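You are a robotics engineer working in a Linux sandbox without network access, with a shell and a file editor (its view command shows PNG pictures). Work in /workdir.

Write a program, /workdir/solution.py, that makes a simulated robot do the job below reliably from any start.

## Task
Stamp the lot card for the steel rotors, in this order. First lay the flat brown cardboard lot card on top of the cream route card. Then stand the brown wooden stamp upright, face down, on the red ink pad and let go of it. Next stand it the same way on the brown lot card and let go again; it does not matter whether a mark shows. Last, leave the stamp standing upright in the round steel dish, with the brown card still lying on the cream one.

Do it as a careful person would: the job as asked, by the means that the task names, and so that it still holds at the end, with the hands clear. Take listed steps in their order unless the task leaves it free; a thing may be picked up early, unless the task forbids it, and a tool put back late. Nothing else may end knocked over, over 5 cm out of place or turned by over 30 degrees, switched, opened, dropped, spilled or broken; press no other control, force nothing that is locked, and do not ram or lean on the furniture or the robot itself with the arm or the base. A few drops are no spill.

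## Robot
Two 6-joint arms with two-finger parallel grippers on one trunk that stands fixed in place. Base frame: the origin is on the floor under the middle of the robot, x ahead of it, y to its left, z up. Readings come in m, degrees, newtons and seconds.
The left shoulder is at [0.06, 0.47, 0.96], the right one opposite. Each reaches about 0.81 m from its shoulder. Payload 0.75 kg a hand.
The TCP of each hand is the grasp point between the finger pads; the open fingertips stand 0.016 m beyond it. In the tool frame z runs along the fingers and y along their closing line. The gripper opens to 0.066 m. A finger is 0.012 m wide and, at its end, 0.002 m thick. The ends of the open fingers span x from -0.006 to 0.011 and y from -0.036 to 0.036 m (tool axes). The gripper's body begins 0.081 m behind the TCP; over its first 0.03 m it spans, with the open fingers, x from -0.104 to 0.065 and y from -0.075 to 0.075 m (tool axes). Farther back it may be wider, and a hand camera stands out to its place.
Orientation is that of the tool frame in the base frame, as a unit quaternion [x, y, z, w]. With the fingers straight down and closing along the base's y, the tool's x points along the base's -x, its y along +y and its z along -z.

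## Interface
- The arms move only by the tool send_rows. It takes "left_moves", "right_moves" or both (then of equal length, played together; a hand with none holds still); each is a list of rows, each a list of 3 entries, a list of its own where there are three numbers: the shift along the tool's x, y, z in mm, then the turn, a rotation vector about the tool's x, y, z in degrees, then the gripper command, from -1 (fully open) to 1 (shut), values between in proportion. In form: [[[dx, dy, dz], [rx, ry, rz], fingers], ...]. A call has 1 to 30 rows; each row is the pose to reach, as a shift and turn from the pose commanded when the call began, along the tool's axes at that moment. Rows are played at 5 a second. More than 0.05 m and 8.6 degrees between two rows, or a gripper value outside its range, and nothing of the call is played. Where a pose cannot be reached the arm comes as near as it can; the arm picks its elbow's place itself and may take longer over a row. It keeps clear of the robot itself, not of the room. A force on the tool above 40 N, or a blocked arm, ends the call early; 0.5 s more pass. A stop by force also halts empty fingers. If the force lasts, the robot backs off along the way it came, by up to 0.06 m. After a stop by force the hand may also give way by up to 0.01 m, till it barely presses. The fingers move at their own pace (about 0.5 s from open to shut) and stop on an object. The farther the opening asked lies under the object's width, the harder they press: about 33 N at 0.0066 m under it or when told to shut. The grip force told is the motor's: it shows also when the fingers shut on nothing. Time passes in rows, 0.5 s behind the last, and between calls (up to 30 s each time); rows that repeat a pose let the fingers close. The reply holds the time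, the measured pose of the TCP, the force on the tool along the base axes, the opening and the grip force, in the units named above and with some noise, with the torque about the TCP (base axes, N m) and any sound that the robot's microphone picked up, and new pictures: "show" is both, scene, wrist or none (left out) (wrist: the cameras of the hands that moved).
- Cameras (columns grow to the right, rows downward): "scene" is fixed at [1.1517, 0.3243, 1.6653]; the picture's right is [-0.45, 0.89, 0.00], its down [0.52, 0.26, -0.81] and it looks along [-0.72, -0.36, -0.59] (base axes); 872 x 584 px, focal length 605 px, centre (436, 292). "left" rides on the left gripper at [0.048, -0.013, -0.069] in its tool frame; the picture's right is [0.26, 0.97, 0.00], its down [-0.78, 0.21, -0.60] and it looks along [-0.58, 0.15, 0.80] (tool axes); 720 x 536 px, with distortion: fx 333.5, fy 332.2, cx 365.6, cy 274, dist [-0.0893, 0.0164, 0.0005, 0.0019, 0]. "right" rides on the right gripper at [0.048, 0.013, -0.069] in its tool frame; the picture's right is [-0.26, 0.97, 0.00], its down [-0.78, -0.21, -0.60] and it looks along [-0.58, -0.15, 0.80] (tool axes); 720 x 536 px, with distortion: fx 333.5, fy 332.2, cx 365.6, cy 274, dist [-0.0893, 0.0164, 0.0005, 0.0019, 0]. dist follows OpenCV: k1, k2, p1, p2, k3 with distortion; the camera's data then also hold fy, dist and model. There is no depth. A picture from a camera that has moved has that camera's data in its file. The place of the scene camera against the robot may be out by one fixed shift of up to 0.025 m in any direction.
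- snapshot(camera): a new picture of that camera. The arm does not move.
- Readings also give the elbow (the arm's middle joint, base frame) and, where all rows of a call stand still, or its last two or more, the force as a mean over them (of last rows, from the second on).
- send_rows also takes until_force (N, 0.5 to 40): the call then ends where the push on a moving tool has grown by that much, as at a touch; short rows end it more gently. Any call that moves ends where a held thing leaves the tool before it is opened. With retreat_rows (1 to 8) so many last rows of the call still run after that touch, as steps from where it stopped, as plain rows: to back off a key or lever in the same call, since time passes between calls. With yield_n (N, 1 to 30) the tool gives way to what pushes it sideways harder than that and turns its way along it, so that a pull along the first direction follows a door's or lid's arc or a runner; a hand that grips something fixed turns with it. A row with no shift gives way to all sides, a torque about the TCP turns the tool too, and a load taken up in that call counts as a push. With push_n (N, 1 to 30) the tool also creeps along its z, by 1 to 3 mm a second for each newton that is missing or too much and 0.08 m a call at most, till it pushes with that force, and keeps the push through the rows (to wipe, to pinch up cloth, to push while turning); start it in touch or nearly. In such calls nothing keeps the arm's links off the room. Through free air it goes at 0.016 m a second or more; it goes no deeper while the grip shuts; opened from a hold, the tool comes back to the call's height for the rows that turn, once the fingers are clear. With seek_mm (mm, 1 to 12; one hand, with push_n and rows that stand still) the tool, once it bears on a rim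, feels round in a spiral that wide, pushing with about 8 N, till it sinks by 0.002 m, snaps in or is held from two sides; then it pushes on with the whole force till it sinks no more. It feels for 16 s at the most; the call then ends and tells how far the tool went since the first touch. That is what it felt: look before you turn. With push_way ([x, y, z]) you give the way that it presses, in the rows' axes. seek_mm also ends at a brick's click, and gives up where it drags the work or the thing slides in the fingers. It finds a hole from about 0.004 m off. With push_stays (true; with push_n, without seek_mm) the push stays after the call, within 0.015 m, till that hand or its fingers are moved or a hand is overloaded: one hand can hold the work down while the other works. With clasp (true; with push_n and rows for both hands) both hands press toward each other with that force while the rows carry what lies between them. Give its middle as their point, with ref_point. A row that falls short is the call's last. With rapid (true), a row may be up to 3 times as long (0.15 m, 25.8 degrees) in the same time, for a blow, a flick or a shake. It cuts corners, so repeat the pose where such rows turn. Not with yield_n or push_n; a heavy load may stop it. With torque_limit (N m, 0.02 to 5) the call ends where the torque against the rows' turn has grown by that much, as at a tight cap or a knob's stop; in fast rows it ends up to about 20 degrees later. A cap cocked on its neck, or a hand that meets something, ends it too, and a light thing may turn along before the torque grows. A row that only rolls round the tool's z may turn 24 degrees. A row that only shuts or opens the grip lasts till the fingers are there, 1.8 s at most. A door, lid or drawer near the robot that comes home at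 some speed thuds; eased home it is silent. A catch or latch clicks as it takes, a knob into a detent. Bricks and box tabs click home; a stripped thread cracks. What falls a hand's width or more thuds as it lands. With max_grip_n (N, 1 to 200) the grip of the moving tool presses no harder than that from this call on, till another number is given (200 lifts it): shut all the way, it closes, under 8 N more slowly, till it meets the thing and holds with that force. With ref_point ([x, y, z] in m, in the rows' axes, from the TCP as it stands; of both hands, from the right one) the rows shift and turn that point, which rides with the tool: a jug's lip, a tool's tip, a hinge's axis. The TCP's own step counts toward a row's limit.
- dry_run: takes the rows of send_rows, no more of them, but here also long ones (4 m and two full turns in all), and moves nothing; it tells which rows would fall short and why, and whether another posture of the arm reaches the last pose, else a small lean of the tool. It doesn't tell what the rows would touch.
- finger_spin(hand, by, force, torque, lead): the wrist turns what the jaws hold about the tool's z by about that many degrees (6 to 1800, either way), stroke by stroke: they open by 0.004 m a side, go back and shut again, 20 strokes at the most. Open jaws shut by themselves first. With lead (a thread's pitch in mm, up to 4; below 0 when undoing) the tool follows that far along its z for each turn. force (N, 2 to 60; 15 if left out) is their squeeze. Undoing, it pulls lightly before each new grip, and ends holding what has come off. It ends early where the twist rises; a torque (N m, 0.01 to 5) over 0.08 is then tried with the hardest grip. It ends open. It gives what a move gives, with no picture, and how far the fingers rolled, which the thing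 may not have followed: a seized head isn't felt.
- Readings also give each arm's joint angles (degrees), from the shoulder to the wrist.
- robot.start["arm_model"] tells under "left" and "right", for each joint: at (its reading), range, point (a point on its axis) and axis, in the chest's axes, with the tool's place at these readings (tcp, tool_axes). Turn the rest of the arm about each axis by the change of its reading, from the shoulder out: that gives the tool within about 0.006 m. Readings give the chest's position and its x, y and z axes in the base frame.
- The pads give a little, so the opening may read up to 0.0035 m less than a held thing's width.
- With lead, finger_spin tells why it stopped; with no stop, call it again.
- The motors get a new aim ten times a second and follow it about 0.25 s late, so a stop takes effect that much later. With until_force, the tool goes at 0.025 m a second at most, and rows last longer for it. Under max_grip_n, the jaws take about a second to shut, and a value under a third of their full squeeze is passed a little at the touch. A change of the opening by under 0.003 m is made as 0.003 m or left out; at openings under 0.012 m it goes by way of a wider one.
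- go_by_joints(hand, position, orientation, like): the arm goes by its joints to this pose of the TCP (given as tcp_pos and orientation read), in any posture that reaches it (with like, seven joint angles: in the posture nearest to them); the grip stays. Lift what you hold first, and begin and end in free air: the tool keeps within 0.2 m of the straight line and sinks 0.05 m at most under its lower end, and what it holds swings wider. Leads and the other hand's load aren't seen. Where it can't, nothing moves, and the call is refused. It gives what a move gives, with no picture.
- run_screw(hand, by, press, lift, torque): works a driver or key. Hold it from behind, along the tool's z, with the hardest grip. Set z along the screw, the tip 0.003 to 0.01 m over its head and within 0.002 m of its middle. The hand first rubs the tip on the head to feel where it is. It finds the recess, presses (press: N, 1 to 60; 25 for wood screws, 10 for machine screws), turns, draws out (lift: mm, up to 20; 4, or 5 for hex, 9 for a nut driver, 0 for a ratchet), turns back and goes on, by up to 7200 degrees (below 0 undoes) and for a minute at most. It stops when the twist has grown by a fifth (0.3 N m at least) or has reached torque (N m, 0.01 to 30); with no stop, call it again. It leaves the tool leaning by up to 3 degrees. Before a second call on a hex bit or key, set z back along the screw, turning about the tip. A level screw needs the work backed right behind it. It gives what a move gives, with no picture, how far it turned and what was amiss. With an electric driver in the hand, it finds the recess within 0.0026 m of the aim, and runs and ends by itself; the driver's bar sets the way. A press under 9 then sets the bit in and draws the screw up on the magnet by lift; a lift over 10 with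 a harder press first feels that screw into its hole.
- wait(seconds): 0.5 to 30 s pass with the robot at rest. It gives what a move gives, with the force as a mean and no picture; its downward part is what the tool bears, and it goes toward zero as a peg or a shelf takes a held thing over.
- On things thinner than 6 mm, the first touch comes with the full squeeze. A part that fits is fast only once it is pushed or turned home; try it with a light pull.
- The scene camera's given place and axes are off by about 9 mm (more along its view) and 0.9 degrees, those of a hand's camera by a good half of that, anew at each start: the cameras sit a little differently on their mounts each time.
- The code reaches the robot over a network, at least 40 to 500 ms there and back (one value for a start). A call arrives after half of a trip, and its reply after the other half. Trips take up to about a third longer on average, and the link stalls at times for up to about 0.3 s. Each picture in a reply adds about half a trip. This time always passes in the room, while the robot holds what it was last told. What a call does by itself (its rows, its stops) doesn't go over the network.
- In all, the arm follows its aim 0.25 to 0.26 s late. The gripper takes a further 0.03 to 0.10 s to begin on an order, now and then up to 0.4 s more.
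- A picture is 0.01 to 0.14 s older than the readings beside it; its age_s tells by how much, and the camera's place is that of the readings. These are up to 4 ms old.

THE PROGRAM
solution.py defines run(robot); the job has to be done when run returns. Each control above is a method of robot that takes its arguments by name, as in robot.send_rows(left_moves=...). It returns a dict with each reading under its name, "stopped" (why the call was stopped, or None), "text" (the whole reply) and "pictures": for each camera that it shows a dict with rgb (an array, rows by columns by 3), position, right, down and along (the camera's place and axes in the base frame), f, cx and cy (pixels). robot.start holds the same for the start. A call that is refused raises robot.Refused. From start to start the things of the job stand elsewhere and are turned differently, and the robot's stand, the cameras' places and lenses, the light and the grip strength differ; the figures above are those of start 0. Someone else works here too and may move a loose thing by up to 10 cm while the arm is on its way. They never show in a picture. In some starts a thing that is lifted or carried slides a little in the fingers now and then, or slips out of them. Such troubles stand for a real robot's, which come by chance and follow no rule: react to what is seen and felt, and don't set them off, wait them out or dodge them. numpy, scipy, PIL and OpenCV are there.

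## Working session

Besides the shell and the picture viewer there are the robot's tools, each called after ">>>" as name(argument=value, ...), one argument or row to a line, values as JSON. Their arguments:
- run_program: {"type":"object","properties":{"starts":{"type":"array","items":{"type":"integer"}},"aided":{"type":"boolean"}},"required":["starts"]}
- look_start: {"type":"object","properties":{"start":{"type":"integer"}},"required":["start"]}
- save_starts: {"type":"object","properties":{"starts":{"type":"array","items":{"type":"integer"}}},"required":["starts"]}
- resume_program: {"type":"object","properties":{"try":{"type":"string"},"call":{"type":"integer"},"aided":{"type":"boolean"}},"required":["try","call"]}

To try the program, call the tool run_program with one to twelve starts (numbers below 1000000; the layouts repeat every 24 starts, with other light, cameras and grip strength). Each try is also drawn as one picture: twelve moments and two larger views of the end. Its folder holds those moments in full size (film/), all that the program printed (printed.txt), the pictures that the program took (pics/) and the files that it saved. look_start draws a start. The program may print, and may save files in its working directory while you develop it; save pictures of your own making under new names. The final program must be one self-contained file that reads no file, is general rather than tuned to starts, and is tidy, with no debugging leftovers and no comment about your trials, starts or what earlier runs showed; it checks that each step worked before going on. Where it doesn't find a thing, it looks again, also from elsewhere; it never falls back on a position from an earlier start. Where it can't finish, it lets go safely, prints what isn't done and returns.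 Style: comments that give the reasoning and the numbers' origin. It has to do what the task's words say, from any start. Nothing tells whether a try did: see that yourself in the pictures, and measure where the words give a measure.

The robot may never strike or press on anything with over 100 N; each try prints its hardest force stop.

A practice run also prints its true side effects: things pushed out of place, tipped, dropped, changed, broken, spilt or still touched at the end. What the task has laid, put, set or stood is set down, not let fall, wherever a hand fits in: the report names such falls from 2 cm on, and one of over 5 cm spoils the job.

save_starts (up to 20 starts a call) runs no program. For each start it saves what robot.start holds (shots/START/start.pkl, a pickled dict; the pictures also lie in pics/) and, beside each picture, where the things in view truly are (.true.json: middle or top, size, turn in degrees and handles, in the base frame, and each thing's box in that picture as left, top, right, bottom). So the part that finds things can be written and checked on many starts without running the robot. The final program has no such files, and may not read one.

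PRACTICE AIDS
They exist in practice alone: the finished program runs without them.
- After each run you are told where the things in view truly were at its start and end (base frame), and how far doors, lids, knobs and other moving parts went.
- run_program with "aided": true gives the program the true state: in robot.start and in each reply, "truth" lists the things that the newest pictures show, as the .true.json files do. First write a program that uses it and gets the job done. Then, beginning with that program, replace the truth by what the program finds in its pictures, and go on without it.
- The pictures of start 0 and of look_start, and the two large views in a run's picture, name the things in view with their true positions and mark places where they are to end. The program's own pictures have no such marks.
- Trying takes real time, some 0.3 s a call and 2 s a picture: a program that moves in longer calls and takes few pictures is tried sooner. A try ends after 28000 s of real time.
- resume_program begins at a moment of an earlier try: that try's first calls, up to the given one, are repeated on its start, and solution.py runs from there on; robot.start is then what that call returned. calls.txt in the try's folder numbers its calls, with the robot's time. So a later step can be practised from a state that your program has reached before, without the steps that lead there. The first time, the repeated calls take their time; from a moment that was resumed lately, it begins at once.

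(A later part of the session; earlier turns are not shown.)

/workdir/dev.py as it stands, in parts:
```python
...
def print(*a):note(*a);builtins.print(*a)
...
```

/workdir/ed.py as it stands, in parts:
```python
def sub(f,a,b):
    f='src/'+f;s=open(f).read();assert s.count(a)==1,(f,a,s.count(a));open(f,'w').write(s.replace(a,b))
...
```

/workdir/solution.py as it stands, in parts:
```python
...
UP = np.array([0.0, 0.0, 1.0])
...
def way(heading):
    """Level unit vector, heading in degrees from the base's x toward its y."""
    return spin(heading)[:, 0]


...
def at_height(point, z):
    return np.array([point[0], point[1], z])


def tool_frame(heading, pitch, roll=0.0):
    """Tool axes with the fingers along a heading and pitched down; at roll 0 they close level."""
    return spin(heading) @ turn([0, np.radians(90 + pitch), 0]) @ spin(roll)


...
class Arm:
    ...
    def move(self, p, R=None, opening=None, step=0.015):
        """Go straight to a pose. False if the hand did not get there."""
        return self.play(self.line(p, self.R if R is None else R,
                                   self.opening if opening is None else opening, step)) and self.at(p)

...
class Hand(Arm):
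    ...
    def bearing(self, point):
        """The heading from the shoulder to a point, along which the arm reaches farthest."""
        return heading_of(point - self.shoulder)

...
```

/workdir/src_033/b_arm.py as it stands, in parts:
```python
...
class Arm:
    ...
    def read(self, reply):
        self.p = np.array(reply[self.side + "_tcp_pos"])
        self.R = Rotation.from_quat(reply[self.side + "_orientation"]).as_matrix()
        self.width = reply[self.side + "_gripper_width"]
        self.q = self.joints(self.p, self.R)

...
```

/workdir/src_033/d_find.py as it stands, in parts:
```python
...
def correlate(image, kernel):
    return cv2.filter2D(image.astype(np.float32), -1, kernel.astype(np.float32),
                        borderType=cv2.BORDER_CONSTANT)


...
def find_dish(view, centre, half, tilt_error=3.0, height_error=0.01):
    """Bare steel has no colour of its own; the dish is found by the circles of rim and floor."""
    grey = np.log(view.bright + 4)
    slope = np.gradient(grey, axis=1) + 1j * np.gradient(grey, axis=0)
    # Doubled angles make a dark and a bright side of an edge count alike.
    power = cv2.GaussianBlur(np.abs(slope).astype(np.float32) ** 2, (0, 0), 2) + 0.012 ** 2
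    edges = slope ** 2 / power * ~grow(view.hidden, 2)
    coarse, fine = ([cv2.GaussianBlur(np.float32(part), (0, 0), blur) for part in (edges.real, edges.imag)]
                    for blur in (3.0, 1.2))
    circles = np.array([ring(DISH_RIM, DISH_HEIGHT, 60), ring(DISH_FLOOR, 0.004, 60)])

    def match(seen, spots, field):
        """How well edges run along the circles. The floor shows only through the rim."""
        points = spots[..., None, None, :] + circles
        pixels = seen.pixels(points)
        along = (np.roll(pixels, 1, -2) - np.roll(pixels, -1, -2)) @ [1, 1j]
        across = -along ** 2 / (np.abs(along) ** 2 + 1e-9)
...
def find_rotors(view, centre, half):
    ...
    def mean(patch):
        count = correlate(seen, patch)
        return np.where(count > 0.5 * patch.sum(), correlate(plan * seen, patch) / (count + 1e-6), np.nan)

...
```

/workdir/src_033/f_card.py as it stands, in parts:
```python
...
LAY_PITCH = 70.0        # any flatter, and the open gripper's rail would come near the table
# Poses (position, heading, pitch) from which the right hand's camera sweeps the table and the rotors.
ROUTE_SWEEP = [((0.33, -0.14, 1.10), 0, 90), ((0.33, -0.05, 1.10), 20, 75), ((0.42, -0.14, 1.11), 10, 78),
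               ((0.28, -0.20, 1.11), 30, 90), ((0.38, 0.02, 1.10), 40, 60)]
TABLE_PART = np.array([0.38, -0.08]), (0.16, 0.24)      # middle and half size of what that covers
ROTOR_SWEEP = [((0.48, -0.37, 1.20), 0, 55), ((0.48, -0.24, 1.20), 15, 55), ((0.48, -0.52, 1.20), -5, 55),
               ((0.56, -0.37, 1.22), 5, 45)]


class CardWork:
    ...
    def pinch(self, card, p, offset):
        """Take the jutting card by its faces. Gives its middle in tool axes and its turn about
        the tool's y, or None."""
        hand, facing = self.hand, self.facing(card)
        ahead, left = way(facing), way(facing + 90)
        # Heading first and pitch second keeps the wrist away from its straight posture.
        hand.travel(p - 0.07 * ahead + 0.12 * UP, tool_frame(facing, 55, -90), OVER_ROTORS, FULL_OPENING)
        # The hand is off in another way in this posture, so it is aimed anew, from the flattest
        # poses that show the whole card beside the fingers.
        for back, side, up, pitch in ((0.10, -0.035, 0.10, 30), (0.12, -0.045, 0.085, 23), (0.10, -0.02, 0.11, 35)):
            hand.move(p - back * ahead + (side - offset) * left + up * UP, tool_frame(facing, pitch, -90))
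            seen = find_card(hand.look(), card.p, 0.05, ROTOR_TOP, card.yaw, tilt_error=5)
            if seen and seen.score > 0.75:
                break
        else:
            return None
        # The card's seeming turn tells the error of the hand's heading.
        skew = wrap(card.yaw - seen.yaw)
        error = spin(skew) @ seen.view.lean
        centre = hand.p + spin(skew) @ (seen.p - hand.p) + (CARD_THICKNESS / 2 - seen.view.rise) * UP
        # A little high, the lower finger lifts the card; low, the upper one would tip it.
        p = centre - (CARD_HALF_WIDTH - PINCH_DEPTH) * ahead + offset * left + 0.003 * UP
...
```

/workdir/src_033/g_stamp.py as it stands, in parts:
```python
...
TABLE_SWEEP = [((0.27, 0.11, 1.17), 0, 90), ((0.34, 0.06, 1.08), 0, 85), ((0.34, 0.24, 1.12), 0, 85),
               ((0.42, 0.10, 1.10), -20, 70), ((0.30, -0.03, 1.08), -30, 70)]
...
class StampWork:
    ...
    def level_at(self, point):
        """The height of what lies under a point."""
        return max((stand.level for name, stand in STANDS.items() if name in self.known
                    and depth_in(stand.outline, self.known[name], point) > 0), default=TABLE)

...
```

```bash
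cd /workdir && cat src/g_stamp.py src/h_run.py
```

```text
# ---------------------------------------------------------------------------------- the stamp

# Poses (position, heading, pitch) from which the left hand's camera sweeps the table.
TABLE_SWEEP = [((0.27, 0.11, 1.17), 0, 90), ((0.34, 0.06, 1.08), 0, 85), ((0.34, 0.24, 1.12), 0, 85),
               ((0.42, 0.10, 1.10), -20, 70), ((0.30, -0.03, 1.08), -30, 70)]
CARRY = TABLE + DISH_HEIGHT + KNOB_HEIGHT + 0.027   # TCP height at which the stamp clears the dish
# Where the stamp is stood: height of the surface, its outline, and how far from its middle the
# stamp may be aimed along its x and y, which leaves some 35 mm for the stamp and the arm's errors.
Stand = namedtuple("Stand", "level outline leeway")
STANDS = {"pad": Stand(TABLE + PAD_HEIGHT, PAD_OUTLINE, np.array([0.012, 0.002])),
          "card": Stand(TABLE + CARD_THICKNESS, CARD_OUTLINE, np.array([0.036, 0.010])),
          "dish": Stand(TABLE + 0.014, ring(DISH_FLOOR, 0)[:, :2], np.array([0.012, 0.012]))}


class StampWork:
    """The stamp is taken by its knob and set down at the same pitch, so that it stays upright."""

    def __init__(self, left, right):
        self.left, self.right = left, right
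        self.hand = left
        self.known = {}         # name: Found, as last seen

    def level_at(self, point):
        """The height of what lies under a point."""
        return max((stand.level for name, stand in STANDS.items() if name in self.known
                    and depth_in(stand.outline, self.known[name], point) > 0), default=TABLE)

    def find(self, name, view, centre, half, yaw=None, **errors):
        if name == "stamp":
            return find_stamp(view, centre, half, self.level_at(centre), **errors)
        if name == "card":
            return find_card(view, centre, half, TABLE, yaw, **errors)
        if name == "pad":
            return find_pad(view, centre, half, yaw, **errors)
        return find_dish(view, centre, half, **errors)

    def sweep(self, names):
        """Look over the table from above, from two poses at least, till the things are found."""
        seen = {}
        poses = [(self.left, pose) for pose in TABLE_SWEEP] + [(self.right, pose) for pose in ROUTE_SWEEP]
        for count, (hand, pose) in enumerate(poses if names else []):
            view = hand.survey(*pose)
            for name in names:
                # From so far a fit cannot tell the hand's tilt.
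                found = self.find(name, view, np.array([0.42, 0.07]), (0.24, 0.42), tilt_error=1)
                if found and (name not in seen or found.score > seen[name].score):
                    seen[name] = found
            if count and all(name in seen and seen[name].score > 0.7 for name in names):
                break
        self.known.update(seen)
        if len(seen) < len(names):
            raise Trouble("not found: " + ", ".join(name for name in names if name not in seen))

    def locate(self, name):
        """A close look at a thing; if it is not where it was, it is sought first."""
        hand = self.hand
        for attempt in range(4):
            if name in self.known:
                guess = self.known.pop(name).p
                heading = hand.bearing(guess) / 2
                hand.travel(*hand.vantage(guess, 0.27 if name == "dish" else 0.24, 85 - 5 * attempt,
                                          heading), CARRY + 0.04, FULL_OPENING)
                found = self.find(name, hand.look(), guess, 0.14)
                if found:
                    self.known[name] = found
                    if gap(found.p, guess) < 0.06:
                        return found
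                    continue
            self.sweep([name])
        raise Trouble("the %s was not found" % name)

    def room(self, p, R):
        """Height of the gripper over what may lie under it. Beyond the dish and beyond the cards
        stand boxes of up to 0.12 m, behind the latter the rotors; the robot's own plate
        reaches to x = 0.20 m and is 0.10 m over the table."""
        x, y, z = (GRIPPER @ R.T + p).T
        dish, card = self.known["dish"].p, self.known["card"].p
        beyond_cards = y < card[1] - 0.13
        return np.min(z - np.select(
            [beyond_cards & (x > card[0] + 0.09), beyond_cards | (y > dish[1] + 0.08), x < 0.215,
             np.abs(np.hypot(x - dish[0], y - dish[1]) - DISH_RIM) < 0.02],
            [ROTOR_TOP, TABLE + 0.12, TABLE + 0.10, TABLE + DISH_HEIGHT], TABLE + PAD_HEIGHT))

    def best_heading(self, hand, knob, pitch):
        """(cost, tool axes) for holding the knob at a place with this pitch."""
        best, bearing = (np.inf, None), hand.bearing(knob)
        for turned in (0, 10, 20, 30, 45, 60, 75, -10, -20, -30, -45):  # the wrist toward the robot
            R = tool_frame(bearing + turned * np.sign(hand.shoulder[1]), pitch)
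            spare = 0.015 * way(bearing)    # for what a closer look may still correct
            if all(hand.reaches(p, R) for p in (knob + spare, at_height(knob, CARRY) + spare,
                                                knob - 0.10 * R[:, 2])):
                cost = 0.05 * abs(turned) + 2000 * max(0.015 - self.room(knob, R), 0)
                best = min(best, (cost, R), key=lambda choice: choice[0])
        return best

    def plan(self, hand, name):
        """(cost, tool axes for taking the stamp, tool axes for leaving it on a thing): as steep
        as the arm reaches both places, and clear of the things around. Under 50 degrees the
        camera sees the table only at a grazing angle and its stalk comes low."""
        places, plans = (self.known["stamp"].p + KNOB_HEIGHT * UP, self.knob_over(hand, name)), []
        for pitch in range(85, 29, -5):
            (cost, take), (more, leave) = (self.best_heading(hand, p, pitch) for p in places)
            plans.append((cost + more - 0.3 * pitch + max(50 - pitch, 0), take, leave))
        return min(plans, key=lambda plan: plan[0])

    def knob_over(self, hand, name):
        """Where the knob is when the stamp stands on a thing. A little nearer to the arm, a far
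        thing is reached with a steeper hand, and the camera's stalk stays outside the dish.
        On the card the left arm counts, which has the farthest to go from there to the dish."""
        thing, stand, hand = self.known[name], STANDS[name], self.left if name == "card" else hand
        nearer = max(gap(thing.p, hand.shoulder) - 0.66, 0.01 if name == "dish" else 0)
        shift = np.clip(-nearer * way(hand.bearing(thing.p) - thing.yaw)[:2], -stand.leeway, stand.leeway)
        return at_height(thing.p + spin(thing.yaw)[:, :2] @ shift, stand.level + KNOB_HEIGHT)

    def take(self, stamp, R):
        """Close in along the fingers, aiming anew at each stop, and grip the knob."""
        hand, knob = self.hand, stamp.p + KNOB_HEIGHT * UP
        hand.travel(knob - 0.10 * R[:, 2], R, CARRY + 0.03, FULL_OPENING)
        for back, within in ((0.045, 0.05), (0.0, 0.025), (0.0, 0.02)):
            stamp = self.find("stamp", hand.look(), knob, within)
            if stamp is None:
                break
            self.known["stamp"] = stamp
            knob = stamp.p + (KNOB_HEIGHT - stamp.view.rise) * UP
            if np.linalg.norm(knob - hand.p) > 0.003 and not hand.move(knob - back * R[:, 2], R, step=0.008):
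                break
        else:
            hand.set_fingers(0.0, rows=10)
            if self.holding():
                hand.held = [(part - KNOB_HEIGHT * UP) @ hand.R for part in STAMP_HULL]
                return True
            hand.set_fingers(FULL_OPENING, rows=5)
        hand.move(knob - 0.10 * R[:, 2], R)
        return False

    def holding(self):
        return self.hand.width > KNOB_RADIUS

    def lookout(self, name, R):
        """The best pose from which a thing shows past the held stamp: little of it hidden, seen
        from well above, and with the arm nearly as it will be when setting the stamp down."""
        hand, thing, goal = self.hand, self.known[name], self.knob_over(self.hand, name)
        points = STANDS[name].outline @ spin(thing.yaw)[:, :2].T + thing.p
        points = ((points[:, None] + points) / 2).reshape(-1, 3)
        heading, pitch = heading_of(R[:, 2]), np.degrees(np.arcsin(-R[2, 2]))
        view, best = hand.look(), (-np.inf, None)
        for steeper, back, side, up in itertools.product(
                (0, 15, 30), np.arange(-0.03, 0.19, 0.03), np.arange(-0.12, 0.13, 0.03), (0, 0.03, 0.06)):
            p = at_height(goal - back * way(heading) + side * way(heading + 90), CARRY + up)
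            axes = tool_frame(heading, pitch + steeper)
            if pitch + steeper < 91 and hand.reaches(p, axes) and self.room(p, axes) > 0.02:
                shown = view.shows((points - p) @ axes @ hand.R.T + hand.p).mean()
                line = p + axes @ CAMERA - thing.p
                above = line[2] / np.linalg.norm(line)
                merit = min(shown, 0.8) + min(above, 0.75) - np.linalg.norm(p - goal) - 0.0015 * steeper
                best = max(best, (merit, (p, axes)), key=lambda choice: choice[0])
        return best[1]

    def unmoved(self, name, R):
        """With the stamp in the hand, see whether a thing is still where it was. Such a look is
        good to 20 mm, but too much is hidden in it to tell where a thing has gone."""
        thing, pose = self.known[name], self.lookout(name, R)
        if pose is None or not self.hand.travel(*pose, CARRY):
            return False
        view = self.hand.look()
        fits = [self.find(name, view, thing.p, 0.04, thing.yaw), self.find(name, view, thing.p, 0.14)]
        found = max(filter(None, fits), key=lambda f: f.score, default=None)
        return found is not None and gap(found.p, thing.p) < 0.023

    def carry(self, name, R, sure):
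        """Bring the held stamp over a thing and set it down; failing that, back where it stood."""
        hand = self.hand
        places = 2 * [(hand.p, hand.R)]
        hand.move(at_height(hand.p, CARRY), step=0.008)
        if self.holding() and (sure or self.unmoved(name, R)):
            places = 2 * [(self.knob_over(hand, name), R)] + places
        for knob, R in places:
            if not self.holding() or (hand.travel(knob + 0.035 * UP, R, CARRY)
                                      and hand.touch_down(knob, R, 0.017, press=0.0065)):
                self.known["stamp"] = self.known["stamp"]._replace(p=at_height(hand.p, self.level_at(hand.p)))
                return hand.let_go()
        raise Trouble("the stamp could not be set down")

    def stands_on(self, name):
        """Whether one picture shows the stamp upright and well inside a thing's outline. In the
        dish it has to be clear of the wall with its corners, 28 mm from its middle."""
        stamp = self.locate("stamp")
        before = self.known[name]
        view = stamp.view.without(placed(STAMP_HULL, stamp.p, 0))
        thing = self.find(name, view, before.p, 0.05, before.yaw, tilt_error=1, height_error=0.003)
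        margin = thing and depth_in(STANDS[name].outline, thing, stamp.p)
        return bool(thing) and margin > (0.028 if name == "dish" else 0.016)

    def stand_on(self, name):
        """Stand the stamp on the pad, on the card or in the dish, and let go of it."""
        self.sweep([thing for thing in ("pad", "dish", "card", "stamp") if thing not in self.known])
        before = None
        for _ in range(5):
            # A change of hands is worth it only for a clearly better plan.
            self.hand = min(self.left, self.right,
                            key=lambda hand: self.plan(hand, name)[0] + 5 * (hand is not self.hand))
            thing, stamp = self.locate(name), self.locate("stamp")
            cost, take, leave = self.plan(self.hand, name)
            if cost < np.inf and self.take(stamp, take):
                # What a look past the stamp missed, and a free look finds unmoved, is there.
                self.carry(name, leave, sure=before is not None and gap(thing.p, before.p) < 0.02)
                if self.stands_on(name):
                    return
                before = thing
        raise Trouble("the stamp would not stand on the " + name)


# ---------------------------------------------------------------------------------- the job

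def run(robot):
    left, right = Hand(robot, "left"), Hand(robot, "right")
    left.other, right.other = right, left
    for hand in (left, right):
        hand.calibrate(hand.view(robot.start))
    cards, stamp = CardWork(right), StampWork(left, right)
    steps = [("the lot card laid on the route card", cards.cover_route_card),
             ("the stamp stood on the ink pad", lambda: stamp.stand_on("pad")),
             ("the stamp stood on the lot card", lambda: stamp.stand_on("card")),
             ("the stamp left in the dish", lambda: stamp.stand_on("dish")),
             ("the lot card still on the route card", cards.check)]
    for number, (_, step) in enumerate(steps):
        try:
            step()
        except Exception as why:    # also a refused call or a fit that breaks down
            print("Stopped: %s. Not done: %s." % (why, "; ".join(what for what, _ in steps[number:])))
            break
    else:
        print("The job is done.")
    for hand in (left, right):
        hand.put_down()
        if not hand.parked:
            hand.park()
```

```bash
cd /workdir && cat src/*.py > /tmp/final.py && python3 -m pyflakes /tmp/final.py 2>&1 | head; awk 'length>105 {print FILENAME": "FNR": "length}' src/*.py; python3 - <<'E'
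import ast,re,collections
s=open('/tmp/final.py').read()
t=ast.parse(s)
names=set()
for n in ast.walk(t):
    if isinstance(n,(ast.FunctionDef,ast.ClassDef)): names.add(n.name)
    if isinstance(n,ast.Name) and isinstance(n.ctx,ast.Store): names.add(n.id)
    if isinstance(n,ast.Attribute) and isinstance(n.ctx,ast.Store): names.add(n.attr)
    if isinstance(n,ast.arg): names.add(n.arg)
for n in sorted(names):
    c=len(re.findall(r'\b'+re.escape(n)+r'\b',s))
    if c<2: print('once:',n)
# unused args / locals per function
for f in ast.walk(t):
    if isinstance(f,ast.FunctionDef):
        loads={n.id for n in ast.walk(f) if isinstance(n,ast.Name) and isinstance(n.ctx,ast.Load)}
        st={n.id for n in ast.walk(f) if isinstance(n,ast.Name) and isinstance(n.ctx,ast.Store)}|{a.arg for a in f.args.args}
        u=st-loads-{'_','self'}
        if u: print(f.name,u)
E
grep -n -i "trial\|start [0-9]\|run [0-9]\|debug\|truth\|pickle\|open(" /tmp/final.py
```

```text
python3.13: No module named pyflakes
src/d_find.py: 212: 107
src/d_find.py: 265: 106
src/f_card.py: 7: 106
src/f_card.py: 10: 106
src/f_card.py: 138: 116
src/f_card.py: 139: 106
src/g_stamp.py: 40: 106
src/g_stamp.py: 112: 106
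src/g_stamp.py: 125: 109
src/g_stamp.py: 148: 106
src/g_stamp.py: 180: 110
```

```bash
cd /workdir && python3 - <<'E'
from ed import *
sub('d_find','''    coarse, fine = ([cv2.GaussianBlur(np.float32(part), (0, 0), blur) for part in (edges.real, edges.imag)]
                    for blur in (3.0, 1.2))''','''    coarse, fine = ([cv2.GaussianBlur(np.float32(part), (0, 0), blur)
                     for part in (edges.real, edges.imag)] for blur in (3.0, 1.2))''') if False else None
E
cat ed.py
```

```text
def sub(f,a,b):
    f='src/'+f;s=open(f).read();assert s.count(a)==1,(f,a,s.count(a));open(f,'w').write(s.replace(a,b))
def between(f,a,b,new):
    f='src/'+f;s=open(f).read();i=s.index(a);j=s.index(b,i+1) if b else len(s);open(f,'w').write(s[:i]+new+s[j:])
```

```bash
cd /workdir && python3 - <<'E'
from ed import *
sub('d_find.py','''    coarse, fine = ([cv2.GaussianBlur(np.float32(part), (0, 0), blur) for part in (edges.real, edges.imag)]
                    for blur in (3.0, 1.2))''','''    coarse, fine = ([cv2.GaussianBlur(np.float32(part), (0, 0), blur)
                     for part in (edges.real, edges.imag)] for blur in (3.0, 1.2))''')
sub('d_find.py','''        return np.where(count > 0.5 * patch.sum(), correlate(plan * seen, patch) / (count + 1e-6), np.nan)''',
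'''        total = correlate(plan * seen, patch)
        return np.where(count > 0.5 * patch.sum(), total / (count + 1e-6), np.nan)''')
sub('f_card.py','''# Poses (position, heading, pitch) from which the right hand's camera sweeps the table and the rotors.
ROUTE_SWEEP = [((0.33, -0.14, 1.10), 0, 90), ((0.33, -0.05, 1.10), 20, 75), ((0.42, -0.14, 1.11), 10, 78),
               ((0.28, -0.20, 1.11), 30, 90), ((0.38, 0.02, 1.10), 40, 60)]
''','''# Poses (position, heading, pitch) from which the right hand's camera sweeps table and rotors.
ROUTE_SWEEP = [((0.33, -0.14, 1.10), 0, 90), ((0.33, -0.05, 1.10), 20, 75),
               ((0.42, -0.14, 1.11), 10, 78), ((0.28, -0.20, 1.11), 30, 90),
               ((0.38, 0.02, 1.10), 40, 60)]
''')
sub('f_card.py','''ROTOR_SWEEP = [((0.48, -0.37, 1.20), 0, 55), ((0.48, -0.24, 1.20), 15, 55), ((0.48, -0.52, 1.20), -5, 55),
               ((0.56, -0.37, 1.22), 5, 45)]
''','''ROTOR_SWEEP = [((0.48, -0.37, 1.20), 0, 55), ((0.48, -0.24, 1.20), 15, 55),
               ((0.48, -0.52, 1.20), -5, 55), ((0.56, -0.37, 1.22), 5, 45)]
''')
sub('f_card.py','''        for back, side, up, pitch in ((0.10, -0.035, 0.10, 30), (0.12, -0.045, 0.085, 23), (0.10, -0.02, 0.11, 35)):
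            hand.move(p - back * ahead + (side - offset) * left + up * UP, tool_frame(facing, pitch, -90))
''','''        for back, side, up, pitch in ((0.10, -0.035, 0.10, 30), (0.12, -0.045, 0.085, 23),
                                      (0.10, -0.02, 0.11, 35)):
            hand.move(p - back * ahead + (side - offset) * left + up * UP,
                      tool_frame(facing, pitch, -90))
''')
sub('g_stamp.py','''        poses = [(self.left, pose) for pose in TABLE_SWEEP] + [(self.right, pose) for pose in ROUTE_SWEEP]
''','''        poses = ([(self.left, pose) for pose in TABLE_SWEEP]
                 + [(self.right, pose) for pose in ROUTE_SWEEP])
''')
sub('g_stamp.py','''        shift = np.clip(-nearer * way(hand.bearing(thing.p) - thing.yaw)[:2], -stand.leeway, stand.leeway)
''','''        away = way(hand.bearing(thing.p) - thing.yaw)[:2]
        shift = np.clip(-nearer * away, -stand.leeway, stand.leeway)
''')
sub('g_stamp.py','''            if np.linalg.norm(knob - hand.p) > 0.003 and not hand.move(knob - back * R[:, 2], R, step=0.008):
''','''            there = np.linalg.norm(knob - hand.p) <= 0.003
            if not (there or hand.move(knob - back * R[:, 2], R, step=0.008)):
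''')
sub('g_stamp.py','''                merit = min(shown, 0.8) + min(above, 0.75) - np.linalg.norm(p - goal) - 0.0015 * steeper
''','''                change = np.linalg.norm(p - goal) + 0.0015 * steeper
                merit = min(shown, 0.8) + min(above, 0.75) - change
''')
sub('g_stamp.py','''                self.known["stamp"] = self.known["stamp"]._replace(p=at_height(hand.p, self.level_at(hand.p)))
''','''                foot = at_height(hand.p, self.level_at(hand.p))
                self.known["stamp"] = self.known["stamp"]._replace(p=foot)
''')
E
awk 'length>102 {print FILENAME": "FNR": "length}' src/*.py; cat src/*.py > solution.py && python3 -c "import solution" && wc solution.py && cp -r src src_035
```

```text
src/b_arm.py: 32: 103
src/d_find.py: 167: 103
src/d_find.py: 201: 104
src/e_hand.py: 12: 104
src/f_card.py: 81: 105
src/f_card.py: 136: 105
src/g_stamp.py: 151: 106
 1249  8397 64982 solution.py
```

>>> run_program(
  starts=[131232,247561,358250,469011,571324,682085,793134,804247,915368,126489,237610,348731],
)

```text
start 131232: the program ran to its end; ended at 268 s after 159 calls; force stops 0; side effects: none; picture: runs/035_start131232/film.png
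truly, at the start (base frame, m): lot card middle [0.709, -0.404, 1.02], turned -90.0 degrees; route card middle [0.4, -0.135, 0.8], turned -84.0 degrees; inspection stamp middle [0.324, 0.05, 0.835], turned -155.0 degrees; ink pad middle [0.489, 0.005, 0.807], turned -115.0 degrees; dish top [0.42, 0.2, 0.814], turned -1.0 degrees; shipping box middle [0.4, 0.38, 0.855], turned -90.0 degrees; scored bush middle [0.326, -0.532, 0.814], turned -90.0 degrees; bronze bush middle [0.353, -0.552, 0.814], turned -90.0 degrees; large rotor middle [0.582, -0.672, 0.997], turned -85.0 degrees; bronze bush middle [0.42, -0.602, 0.814], turned -90.0 degrees; right parts cupboard door middle [0.329, 0.818, 0.92], turned to 0.0 degrees (shut 0.0, open 105.0); large rotor middle [0.587, -0.589, 0.997], turned -72.0 degrees; large rotor middle [0.582, -0.672, 0.953], turned -81.0 degrees; open carton middle [0.411, -0.472, 0.861], turned -90.0 degrees
truly, at the end (base frame, m): lot card middle [0.399, -0.134, 0.802], turned -49.0 degrees; route card middle [0.409, -0.126, 0.8], turned -82.0 degrees; inspection stamp middle [0.425, 0.216, 0.849], turned -70.0 degrees; ink pad middle [0.489, 0.005, 0.807], turned -115.0 degrees; dish top [0.42, 0.2, 0.814], turned -1.0 degrees; large rotor middle [0.579, -0.506, 0.997], turned -82.0 degrees; large rotor middle [0.587, -0.424, 0.997], turned -60.0 degrees; large rotor middle [0.572, -0.341, 0.997], turned -57.0 degrees; open carton middle [0.411, -0.472, 0.861], turned -90.0 degrees; shipping box middle [0.4, 0.38, 0.855], turned -90.0 degrees; large rotor middle [0.58, -0.506, 0.953], turned -72.0 degrees; bronze bush middle [0.359, -0.452, 0.814], turned -90.0 degrees; large rotor middle [0.587, -0.589, 0.997], turned -72.0 degrees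; large rotor middle [0.587, -0.423, 0.953], turned -88.0 degrees; scored bush middle [0.326, -0.532, 0.814], turned -90.0 degrees; large rotor middle [0.572, -0.341, 0.953], turned -86.0 degrees
truly, parts that move: right parts cupboard door turns from 0 (shut) to 105 (open) degrees: 0 at the start, 0 to 0 on the way, 0 at the end
The job is done.

start 247561: the program ran to its end; ended at 266 s after 162 calls; force stops 0; side effects: none; picture: runs/035_start247561/film.png
truly, at the start (base frame, m): lot card middle [0.659, -0.254, 1.02], turned -90.0 degrees; route card middle [0.35, 0.015, 0.8], turned -84.0 degrees; inspection stamp middle [0.336, 0.171, 0.835], turned -35.0 degrees; ink pad middle [0.481, 0.051, 0.807], turned -55.0 degrees; dish top [0.446, 0.312, 0.814], turned -15.0 degrees; large rotor middle [0.532, -0.522, 0.997], turned -85.0 degrees; large rotor middle [0.532, -0.522, 0.953], turned -81.0 degrees; large rotor middle [0.536, -0.439, 0.997], turned -72.0 degrees; large rotor middle [0.532, -0.522, 0.909], turned -70.0 degrees; large rotor middle [0.537, -0.439, 0.953], turned -56.0 degrees; large rotor middle [0.617, -0.526, 0.997], turned -78.0 degrees; bronze bush middle [0.37, -0.452, 0.814], turned -90.0 degrees; large rotor middle [0.532, -0.522, 0.866], turned -88.0 degrees; bronze bush middle [0.303, -0.402, 0.814], turned -90.0 degrees; large rotor middle [0.529, -0.356, 0.997], turned -82.0 degrees; large rotor middle [0.537, -0.439, 0.909], turned -84.0 degrees
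truly, at the end (base frame, m): lot card middle [0.357, 0.004, 0.802], turned -53.0 degrees; route card middle [0.355, 0.02, 0.8], turned -84.0 degrees; inspection stamp middle [0.434, 0.314, 0.849], turned -9.0 degrees; ink pad middle [0.481, 0.051, 0.807], turned -55.0 degrees; large rotor middle [0.536, -0.439, 0.997], turned -72.0 degrees; large rotor middle [0.532, -0.522, 0.997], turned -85.0 degrees; large rotor middle [0.529, -0.356, 0.997], turned -82.0 degrees; large rotor middle [0.537, -0.439, 0.953], turned -56.0 degrees; large rotor middle [0.532, -0.522, 0.953], turned -81.0 degrees; large rotor middle [0.53, -0.356, 0.953], turned -72.0 degrees; shipping box middle [0.35, 0.53, 0.855], turned -90.0 degrees; large rotor middle [0.537, -0.274, 0.997], turned -60.0 degrees; large rotor middle [0.537, -0.439, 0.909], turned -84.0 degrees; large rotor middle [0.532, -0.522, 0.909], turned -70.0 degrees; bronze bush middle [0.303, -0.402, 0.814], turned -90.0 degrees; large rotor middle [0.53, -0.356, 0.909], turned -69.0 degrees
The job is done.

start 358250: the program ran to its end; ended at 277 s after 167 calls; force stops 0; side effects: none; picture: runs/035_start358250/film.png
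truly, at the start (base frame, m): lot card middle [0.659, -0.254, 1.02], turned -90.0 degrees; route card middle [0.35, 0.015, 0.8], turned -84.0 degrees; inspection stamp middle [0.349, 0.129, 0.835], turned -98.0 degrees; ink pad middle [0.462, 0.069, 0.807], turned 102.0 degrees; dish top [0.352, 0.325, 0.814], turned -22.0 degrees; large rotor middle [0.532, -0.522, 0.997], turned -85.0 degrees; large rotor middle [0.537, -0.439, 0.997], turned -72.0 degrees; large rotor middle [0.529, -0.356, 0.997], turned -82.0 degrees; large rotor middle [0.532, -0.522, 0.953], turned -81.0 degrees; large rotor middle [0.537, -0.439, 0.953], turned -56.0 degrees; large rotor middle [0.53, -0.356, 0.953], turned -72.0 degrees; large rotor middle [0.532, -0.521, 0.909], turned -70.0 degrees; large rotor middle [0.537, -0.439, 0.909], turned -84.0 degrees; large rotor middle [0.537, -0.274, 0.997], turned -60.0 degrees; bronze bush middle [0.303, -0.402, 0.814], turned -90.0 degrees; bronze bush middle [0.37, -0.452, 0.814], turned -90.0 degrees
truly, at the end (base frame, m): lot card middle [0.344, 0.011, 0.802], turned -48.0 degrees; route card middle [0.353, 0.013, 0.8], turned -84.0 degrees; inspection stamp middle [0.339, 0.326, 0.849], turned -77.0 degrees; ink pad middle [0.462, 0.068, 0.807], turned 102.0 degrees; dish top [0.352, 0.325, 0.814], turned -22.0 degrees; large rotor middle [0.537, -0.439, 0.997], turned -72.0 degrees; large rotor middle [0.532, -0.522, 0.997], turned -85.0 degrees; large rotor middle [0.529, -0.356, 0.997], turned -82.0 degrees; large rotor middle [0.537, -0.439, 0.953], turned -56.0 degrees; large rotor middle [0.532, -0.522, 0.953], turned -81.0 degrees; large rotor middle [0.53, -0.356, 0.953], turned -72.0 degrees; shipping box middle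 [0.35, 0.53, 0.855], turned -90.0 degrees; large rotor middle [0.537, -0.274, 0.997], turned -60.0 degrees; large rotor middle [0.537, -0.439, 0.909], turned -84.0 degrees; large rotor middle [0.532, -0.521, 0.909], turned -70.0 degrees; large rotor middle [0.53, -0.356, 0.909], turned -69.0 degrees
The job is done.

start 469011: the program ran to its end; ended at 311 s after 188 calls; force stops 0; side effects: none; picture: runs/035_start469011/film.png
truly, at the start (base frame, m): lot card middle [0.659, -0.354, 1.02], turned -90.0 degrees; route card middle [0.35, -0.085, 0.8], turned -84.0 degrees; inspection stamp middle [0.31, 0.075, 0.835], turned -64.0 degrees; ink pad middle [0.483, 0.027, 0.807], turned 133.0 degrees; dish top [0.41, 0.259, 0.814], turned -4.0 degrees; shipping box middle [0.35, 0.43, 0.855], turned -90.0 degrees; large rotor middle [0.532, -0.622, 0.997], turned -85.0 degrees; large rotor middle [0.532, -0.622, 0.953], turned -81.0 degrees; large rotor middle [0.537, -0.539, 0.997], turned -72.0 degrees; large rotor middle [0.537, -0.539, 0.953], turned -56.0 degrees; bronze bush middle [0.37, -0.552, 0.814], turned -90.0 degrees; bronze bush middle [0.303, -0.502, 0.814], turned -90.0 degrees; large rotor middle [0.532, -0.621, 0.909], turned -70.0 degrees; scored bush middle [0.276, -0.482, 0.814], turned -90.0 degrees; large rotor middle [0.529, -0.456, 0.997], turned -82.0 degrees; large rotor middle [0.537, -0.539, 0.909], turned -84.0 degrees
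truly, at the end (base frame, m): lot card middle [0.368, -0.088, 0.802], turned -50.0 degrees; route card middle [0.354, -0.084, 0.8], turned -84.0 degrees; inspection stamp middle [0.408, 0.27, 0.849], turned 19.0 degrees; ink pad middle [0.484, 0.026, 0.807], turned 133.0 degrees; dish top [0.41, 0.259, 0.814], turned -4.0 degrees; large rotor middle [0.529, -0.456, 0.997], turned -82.0 degrees; large rotor middle [0.537, -0.374, 0.997], turned -60.0 degrees; large rotor middle [0.537, -0.539, 0.997], turned -72.0 degrees; large rotor middle [0.53, -0.456, 0.953], turned -72.0 degrees; large rotor middle [0.522, -0.291, 0.997], turned -57.0 degrees; large rotor middle [0.537, -0.373, 0.953], turned -88.0 degrees; large rotor middle [0.537, -0.539, 0.953], turned -56.0 degrees; shipping box middle [0.35, 0.43, 0.855], turned -90.0 degrees; large rotor middle [0.532, -0.622, 0.997], turned -85.0 degrees; open carton middle [0.361, -0.422, 0.861], turned -90.0 degrees; large rotor middle [0.53, -0.456, 0.909], turned -69.0 degrees
The job is done.

start 571324: the program ran to its end; ended at 262 s after 161 calls; force stops 0; side effects: none; picture: runs/035_start571324/film.png
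truly, at the start (base frame, m): lot card middle [0.709, -0.404, 1.02], turned -90.0 degrees; route card middle [0.4, -0.135, 0.8], turned -84.0 degrees; inspection stamp middle [0.34, 0.07, 0.835], turned 129.0 degrees; ink pad middle [0.498, -0.02, 0.807], turned -95.0 degrees; dish top [0.444, 0.201, 0.814], turned 10.0 degrees; shipping box middle [0.4, 0.38, 0.855], turned -90.0 degrees; scored bush middle [0.325, -0.532, 0.814], turned -90.0 degrees; bronze bush middle [0.353, -0.552, 0.814], turned -90.0 degrees; large rotor middle [0.582, -0.672, 0.997], turned -85.0 degrees; bronze bush middle [0.42, -0.602, 0.814], turned -90.0 degrees; large rotor middle [0.586, -0.589, 0.997], turned -72.0 degrees; large rotor middle [0.582, -0.672, 0.953], turned -81.0 degrees; right parts cupboard door middle [0.329, 0.818, 0.92], turned to 0.0 degrees (shut 0.0, open 105.0); open carton middle [0.41, -0.472, 0.861], turned -90.0 degrees; large rotor middle [0.587, -0.589, 0.953], turned -56.0 degrees; large rotor middle [0.579, -0.506, 0.997], turned -82.0 degrees
truly, at the end (base frame, m): lot card middle [0.399, -0.134, 0.802], turned -50.0 degrees; route card middle [0.402, -0.134, 0.8], turned -84.0 degrees; inspection stamp middle [0.429, 0.203, 0.849], turned -167.0 degrees; ink pad middle [0.499, -0.021, 0.807], turned -95.0 degrees; dish top [0.444, 0.201, 0.814], turned 10.0 degrees; large rotor middle [0.579, -0.506, 0.997], turned -82.0 degrees; large rotor middle [0.587, -0.424, 0.997], turned -60.0 degrees; large rotor middle [0.572, -0.342, 0.997], turned -57.0 degrees; open carton middle [0.41, -0.472, 0.861], turned -90.0 degrees; shipping box middle [0.4, 0.38, 0.855], turned -90.0 degrees; large rotor middle [0.58, -0.506, 0.953], turned -72.0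 degrees; bronze bush middle [0.359, -0.452, 0.814], turned -90.0 degrees; large rotor middle [0.587, -0.423, 0.953], turned -89.0 degrees; large rotor middle [0.586, -0.589, 0.997], turned -72.0 degrees; scored bush middle [0.325, -0.532, 0.814], turned -90.0 degrees; large rotor middle [0.572, -0.341, 0.953], turned -86.0 degrees
truly, parts that move: right parts cupboard door turns from 0 (shut) to 105 (open) degrees: 0 at the start, 0 to 0 on the way, 0 at the end
The job is done.

start 682085: the program ran to its end; ended at 333 s after 198 calls; force stops 0; side effects: none; picture: runs/035_start682085/film.png
truly, at the start (base frame, m): lot card middle [0.709, -0.404, 1.02], turned -90.0 degrees; route card middle [0.4, -0.135, 0.8], turned -84.0 degrees; inspection stamp middle [0.309, 0.02, 0.835], turned 89.0 degrees; ink pad middle [0.427, 0.021, 0.807], turned -158.0 degrees; dish top [0.501, 0.16, 0.814], turned -90.0 degrees; shipping box middle [0.4, 0.38, 0.855], turned -90.0 degrees; scored bush middle [0.325, -0.532, 0.814], turned -90.0 degrees; bronze bush middle [0.353, -0.552, 0.814], turned -90.0 degrees; large rotor middle [0.582, -0.672, 0.997], turned -85.0 degrees; bronze bush middle [0.42, -0.602, 0.814], turned -90.0 degrees; large rotor middle [0.586, -0.589, 0.997], turned -72.0 degrees; large rotor middle [0.582, -0.672, 0.953], turned -81.0 degrees; right parts cupboard door middle [0.329, 0.818, 0.92], turned to 0.0 degrees (shut 0.0, open 105.0); open carton middle [0.41, -0.472, 0.861], turned -90.0 degrees; large rotor middle [0.587, -0.589, 0.953], turned -56.0 degrees; large rotor middle [0.579, -0.506, 0.997], turned -82.0 degrees
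truly, at the end (base frame, m): lot card middle [0.416, -0.138, 0.802], turned -40.0 degrees; route card middle [0.4, -0.132, 0.8], turned -84.0 degrees; inspection stamp middle [0.508, 0.173, 0.849], turned 160.0 degrees; ink pad middle [0.428, 0.021, 0.807], turned -158.0 degrees; dish top [0.501, 0.16, 0.814], turned -90.0 degrees; large rotor middle [0.579, -0.506, 0.997], turned -82.0 degrees; large rotor middle [0.587, -0.424, 0.997], turned -60.0 degrees; large rotor middle [0.572, -0.342, 0.997], turned -57.0 degrees; open carton middle [0.41, -0.472, 0.861], turned -90.0 degrees; shipping box middle [0.4, 0.38, 0.855], turned -90.0 degrees; large rotor middle [0.58, -0.506, 0.953], turned -72.0 degrees; large rotor middle [0.587, -0.423, 0.953], turned -89.0 degrees; bronze bush middle [0.359, -0.452, 0.814], turned -90.0 degrees; large rotor middle [0.586, -0.589, 0.997], turned -72.0 degrees; large rotor middle [0.572, -0.341, 0.953], turned -86.0 degrees; scored bush middle [0.325, -0.532, 0.814], turned -90.0 degrees
truly, parts that move: right parts cupboard door turns from 0 (shut) to 105 (open) degrees: 0 at the start, 0 to 0 on the way, 0 at the end
The job is done.

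start 793134: the program ran to its end; ended at 265 s after 158 calls; force stops 0; side effects: none; picture: runs/035_start793134/film.png
truly, at the start (base frame, m): lot card middle [0.659, -0.354, 1.02], turned -90.0 degrees; route card middle [0.35, -0.085, 0.8], turned -84.0 degrees; inspection stamp middle [0.3, 0.021, 0.835], turned -64.0 degrees; ink pad middle [0.492, 0.014, 0.807], turned 120.0 degrees; dish top [0.411, 0.226, 0.814], turned -106.0 degrees; shipping box middle [0.35, 0.43, 0.855], turned -90.0 degrees; large rotor middle [0.532, -0.622, 0.997], turned -85.0 degrees; large rotor middle [0.532, -0.622, 0.953], turned -81.0 degrees; large rotor middle [0.537, -0.539, 0.997], turned -72.0 degrees; bronze bush middle [0.37, -0.552, 0.814], turned -90.0 degrees; bronze bush middle [0.303, -0.502, 0.814], turned -90.0 degrees; large rotor middle [0.537, -0.539, 0.953], turned -56.0 degrees; large rotor middle [0.532, -0.621, 0.909], turned -70.0 degrees; scored bush middle [0.276, -0.482, 0.814], turned -90.0 degrees; large rotor middle [0.529, -0.456, 0.997], turned -82.0 degrees; large rotor middle [0.537, -0.539, 0.909], turned -84.0 degrees
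truly, at the end (base frame, m): lot card middle [0.355, -0.09, 0.802], turned -50.0 degrees; route card middle [0.354, -0.083, 0.8], turned -84.0 degrees; inspection stamp middle [0.404, 0.236, 0.849], turned 29.0 degrees; ink pad middle [0.493, 0.013, 0.807], turned 120.0 degrees; dish top [0.411, 0.226, 0.814], turned -106.0 degrees; large rotor middle [0.529, -0.456, 0.997], turned -82.0 degrees; large rotor middle [0.537, -0.374, 0.997], turned -60.0 degrees; large rotor middle [0.537, -0.539, 0.997], turned -72.0 degrees; large rotor middle [0.53, -0.456, 0.953], turned -72.0 degrees; large rotor middle [0.522, -0.291, 0.997], turned -57.0 degrees; large rotor middle [0.537, -0.373, 0.953], turned -88.0 degrees; large rotor middle [0.537, -0.539, 0.953], turned -56.0 degrees; shipping box middle [0.35, 0.43, 0.855], turned -90.0 degrees; large rotor middle [0.532, -0.622, 0.997], turned -85.0 degrees; open carton middle [0.361, -0.422, 0.861], turned -90.0 degrees; large rotor middle [0.53, -0.456, 0.909], turned -69.0 degrees
The job is done.

start 804247: the program ran to its end; ended at 328 s after 165 calls; force stops 0; side effects: none; picture: runs/035_start804247/film.png
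truly, at the start (base frame, m): lot card middle [0.659, -0.354, 1.02], turned -90.0 degrees; route card middle [0.35, -0.085, 0.8], turned -84.0 degrees; inspection stamp middle [0.339, 0.074, 0.835], turned 31.0 degrees; ink pad middle [0.497, 0.065, 0.807], turned -167.0 degrees; dish top [0.386, 0.234, 0.814], turned 62.0 degrees; large rotor middle [0.532, -0.622, 0.997], turned -85.0 degrees; large rotor middle [0.532, -0.622, 0.953], turned -81.0 degrees; large rotor middle [0.537, -0.539, 0.997], turned -72.0 degrees; large rotor middle [0.537, -0.539, 0.953], turned -56.0 degrees; steel parts dish middle [0.386, 0.234, 0.821], turned 62.0 degrees; bronze bush middle [0.37, -0.552, 0.814], turned -90.0 degrees; large rotor middle [0.532, -0.621, 0.909], turned -70.0 degrees; bronze bush middle [0.303, -0.502, 0.814], turned -90.0 degrees; scored bush middle [0.276, -0.482, 0.814], turned -90.0 degrees; large rotor middle [0.529, -0.456, 0.997], turned -82.0 degrees; large rotor middle [0.537, -0.539, 0.909], turned -84.0 degrees
truly, at the end (base frame, m): lot card middle [0.356, -0.074, 0.802], turned -46.0 degrees; route card middle [0.351, -0.085, 0.8], turned -84.0 degrees; inspection stamp middle [0.375, 0.235, 0.849], turned 96.0 degrees; ink pad middle [0.498, 0.064, 0.807], turned -167.0 degrees; dish top [0.386, 0.234, 0.814], turned 62.0 degrees; large rotor middle [0.529, -0.456, 0.997], turned -82.0 degrees; large rotor middle [0.537, -0.374, 0.997], turned -60.0 degrees; large rotor middle [0.537, -0.539, 0.997], turned -72.0 degrees; large rotor middle [0.53, -0.456, 0.953], turned -72.0 degrees; large rotor middle [0.522, -0.291, 0.997], turned -57.0 degrees; large rotor middle [0.537, -0.373, 0.953], turned -88.0 degrees; large rotor middle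 [0.537, -0.539, 0.953], turned -56.0 degrees; large rotor middle [0.532, -0.622, 0.997], turned -85.0 degrees; shipping box middle [0.35, 0.43, 0.855], turned -90.0 degrees; open carton middle [0.361, -0.422, 0.861], turned -90.0 degrees; large rotor middle [0.53, -0.456, 0.909], turned -69.0 degrees
The job is done.

start 915368: the program ran to its end; ended at 274 s after 169 calls; force stops 0; side effects: none; picture: runs/035_start915368/film.png
truly, at the start (base frame, m): lot card middle [0.659, -0.254, 1.02], turned -90.0 degrees; route card middle [0.35, 0.015, 0.8], turned -84.0 degrees; inspection stamp middle [0.41, 0.132, 0.835], turned -173.0 degrees; ink pad middle [0.492, 0.106, 0.807], turned -82.0 degrees; dish top [0.397, 0.3, 0.814], turned -126.0 degrees; large rotor middle [0.532, -0.522, 0.997], turned -85.0 degrees; large rotor middle [0.532, -0.522, 0.953], turned -81.0 degrees; large rotor middle [0.536, -0.439, 0.997], turned -72.0 degrees; large rotor middle [0.532, -0.522, 0.909], turned -70.0 degrees; large rotor middle [0.537, -0.439, 0.953], turned -56.0 degrees; large rotor middle [0.617, -0.526, 0.997], turned -78.0 degrees; bronze bush middle [0.37, -0.452, 0.814], turned -90.0 degrees; large rotor middle [0.522, -0.192, 0.997], turned -57.0 degrees; large rotor middle [0.532, -0.522, 0.866], turned -88.0 degrees; bronze bush middle [0.303, -0.402, 0.814], turned -90.0 degrees; large rotor middle [0.537, -0.439, 0.909], turned -84.0 degrees
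truly, at the end (base frame, m): lot card middle [0.354, 0.03, 0.802], turned -46.0 degrees; route card middle [0.352, 0.015, 0.8], turned -84.0 degrees; inspection stamp middle [0.384, 0.307, 0.849], turned -156.0 degrees; ink pad middle [0.493, 0.105, 0.807], turned -82.0 degrees; dish top [0.397, 0.3, 0.814], turned -126.0 degrees; large rotor middle [0.536, -0.439, 0.997], turned -72.0 degrees; large rotor middle [0.532, -0.522, 0.997], turned -85.0 degrees; large rotor middle [0.529, -0.356, 0.997], turned -82.0 degrees; large rotor middle [0.537, -0.439, 0.953], turned -56.0 degrees; large rotor middle [0.532, -0.522, 0.953], turned -81.0 degrees; large rotor middle [0.53, -0.356, 0.953], turned -72.0 degrees; large rotor middle [0.537, -0.274, 0.997], turned -60.0 degrees; shipping box middle [0.35, 0.53, 0.855], turned -90.0 degrees; large rotor middle [0.537, -0.439, 0.909], turned -84.0 degrees; large rotor middle [0.532, -0.522, 0.909], turned -70.0 degrees; bronze bush middle [0.303, -0.402, 0.814], turned -90.0 degrees
The job is done.

start 126489: the program ran to its end; ended at 276 s after 170 calls; force stops 0; side effects: none; picture: runs/035_start126489/film.png
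truly, at the start (base frame, m): lot card middle [0.659, -0.254, 1.02], turned -90.0 degrees; route card middle [0.35, 0.015, 0.8], turned -84.0 degrees; inspection stamp middle [0.299, 0.136, 0.835], turned 105.0 degrees; ink pad middle [0.396, 0.14, 0.807], turned -11.0 degrees; dish top [0.431, 0.309, 0.814], turned 46.0 degrees; large rotor middle [0.532, -0.522, 0.997], turned -85.0 degrees; large rotor middle [0.532, -0.522, 0.953], turned -81.0 degrees; large rotor middle [0.536, -0.439, 0.997], turned -72.0 degrees; large rotor middle [0.532, -0.522, 0.909], turned -70.0 degrees; large rotor middle [0.617, -0.526, 0.997], turned -78.0 degrees; bronze bush middle [0.37, -0.452, 0.814], turned -90.0 degrees; large rotor middle [0.532, -0.522, 0.866], turned -88.0 degrees; large rotor middle [0.529, -0.356, 0.997], turned -82.0 degrees; large rotor middle [0.617, -0.526, 0.953], turned -67.0 degrees; bronze bush middle [0.303, -0.402, 0.814], turned -90.0 degrees; large rotor middle [0.522, -0.192, 0.997], turned -57.0 degrees
truly, at the end (base frame, m): lot card middle [0.352, 0.016, 0.802], turned -48.0 degrees; route card middle [0.353, 0.017, 0.8], turned -84.0 degrees; inspection stamp middle [0.418, 0.32, 0.849], turned 135.0 degrees; ink pad middle [0.396, 0.14, 0.807], turned -11.0 degrees; dish top [0.431, 0.309, 0.814], turned 46.0 degrees; large rotor middle [0.536, -0.439, 0.997], turned -72.0 degrees; large rotor middle [0.532, -0.522, 0.997], turned -85.0 degrees; large rotor middle [0.529, -0.356, 0.997], turned -82.0 degrees; large rotor middle [0.537, -0.439, 0.953], turned -56.0 degrees; large rotor middle [0.532, -0.522, 0.953], turned -81.0 degrees; large rotor middle [0.53, -0.356, 0.953], turned -72.0 degrees; large rotor middle [0.537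, -0.274, 0.997], turned -60.0 degrees; shipping box middle [0.35, 0.53, 0.855], turned -90.0 degrees; large rotor middle [0.537, -0.439, 0.909], turned -84.0 degrees; large rotor middle [0.532, -0.522, 0.909], turned -70.0 degrees; bronze bush middle [0.303, -0.402, 0.814], turned -90.0 degrees
The job is done.

start 237610: the program ran to its end; ended at 295 s after 161 calls; force stops 0; side effects: none; picture: runs/035_start237610/film.png
truly, at the start (base frame, m): lot card middle [0.659, -0.354, 1.02], turned -90.0 degrees; route card middle [0.35, -0.085, 0.8], turned -84.0 degrees; inspection stamp middle [0.352, 0.063, 0.835], turned 135.0 degrees; ink pad middle [0.495, 0.023, 0.807], turned -170.0 degrees; dish top [0.415, 0.241, 0.814], turned -83.0 degrees; shipping box middle [0.35, 0.43, 0.855], turned -90.0 degrees; large rotor middle [0.532, -0.622, 0.997], turned -85.0 degrees; large rotor middle [0.532, -0.622, 0.953], turned -81.0 degrees; large rotor middle [0.536, -0.539, 0.997], turned -72.0 degrees; large rotor middle [0.537, -0.539, 0.953], turned -56.0 degrees; bronze bush middle [0.37, -0.552, 0.814], turned -90.0 degrees; large rotor middle [0.532, -0.622, 0.909], turned -70.0 degrees; bronze bush middle [0.303, -0.502, 0.814], turned -90.0 degrees; scored bush middle [0.275, -0.482, 0.814], turned -90.0 degrees; large rotor middle [0.529, -0.456, 0.997], turned -82.0 degrees; large rotor middle [0.537, -0.539, 0.909], turned -84.0 degrees
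truly, at the end (base frame, m): lot card middle [0.36, -0.072, 0.802], turned -45.0 degrees; route card middle [0.353, -0.087, 0.8], turned -84.0 degrees; inspection stamp middle [0.41, 0.244, 0.849], turned -158.0 degrees; ink pad middle [0.496, 0.022, 0.807], turned -170.0 degrees; dish top [0.415, 0.241, 0.814], turned -83.0 degrees; large rotor middle [0.529, -0.456, 0.997], turned -82.0 degrees; large rotor middle [0.537, -0.374, 0.997], turned -60.0 degrees; large rotor middle [0.536, -0.539, 0.997], turned -72.0 degrees; large rotor middle [0.53, -0.456, 0.953], turned -72.0 degrees; large rotor middle [0.522, -0.292, 0.997], turned -57.0 degrees; large rotor middle [0.537, -0.373, 0.953], turned -88.0 degrees; large rotor middle [0.537, -0.539, 0.953], turned -56.0 degrees; open carton middle [0.36, -0.422, 0.861], turned -90.0 degrees; large rotor middle [0.532, -0.622, 0.997], turned -85.0 degrees; shipping box middle [0.35, 0.43, 0.855], turned -90.0 degrees; large rotor middle [0.53, -0.456, 0.909], turned -69.0 degrees
The job is done.

start 348731: the program ran to its end; ended at 272 s after 167 calls; force stops 0; side effects: none; picture: runs/035_start348731/film.png
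truly, at the start (base frame, m): lot card middle [0.659, -0.304, 1.02], turned -90.0 degrees; route card middle [0.35, -0.035, 0.8], turned -84.0 degrees; inspection stamp middle [0.3, 0.122, 0.835], turned -113.0 degrees; ink pad middle [0.417, 0.1, 0.807], turned -87.0 degrees; dish top [0.391, 0.259, 0.814], turned -81.0 degrees; large rotor middle [0.532, -0.572, 0.997], turned -85.0 degrees; large rotor middle [0.532, -0.572, 0.953], turned -81.0 degrees; large rotor middle [0.536, -0.489, 0.997], turned -72.0 degrees; large rotor middle [0.532, -0.572, 0.909], turned -70.0 degrees; steel parts dish middle [0.391, 0.259, 0.821], turned -81.0 degrees; bronze bush middle [0.37, -0.502, 0.814], turned -90.0 degrees; bronze bush middle [0.303, -0.452, 0.814], turned -90.0 degrees; large rotor middle [0.617, -0.576, 0.997], turned -78.0 degrees; large rotor middle [0.529, -0.406, 0.997], turned -82.0 degrees; scored bush middle [0.275, -0.432, 0.814], turned -90.0 degrees; large rotor middle [0.532, -0.572, 0.866], turned -88.0 degrees
truly, at the end (base frame, m): lot card middle [0.352, -0.031, 0.802], turned -50.0 degrees; route card middle [0.358, -0.029, 0.8], turned -85.0 degrees; inspection stamp middle [0.384, 0.269, 0.849], turned -91.0 degrees; ink pad middle [0.417, 0.1, 0.807], turned -87.0 degrees; dish top [0.391, 0.259, 0.814], turned -81.0 degrees; large rotor middle [0.529, -0.406, 0.997], turned -82.0 degrees; large rotor middle [0.536, -0.489, 0.997], turned -72.0 degrees; large rotor middle [0.532, -0.572, 0.997], turned -85.0 degrees; large rotor middle [0.53, -0.406, 0.953], turned -72.0 degrees; large rotor middle [0.537, -0.324, 0.997], turned -60.0 degrees; large rotor middle [0.537, -0.489, 0.953], turned -56.0 degrees; shipping box middle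 [0.35, 0.48, 0.855], turned -90.0 degrees; large rotor middle [0.532, -0.572, 0.953], turned -81.0 degrees; open carton middle [0.36, -0.372, 0.861], turned -90.0 degrees; large rotor middle [0.53, -0.406, 0.909], turned -69.0 degrees; large rotor middle [0.522, -0.241, 0.997], turned -57.0 degrees
The job is done.
```

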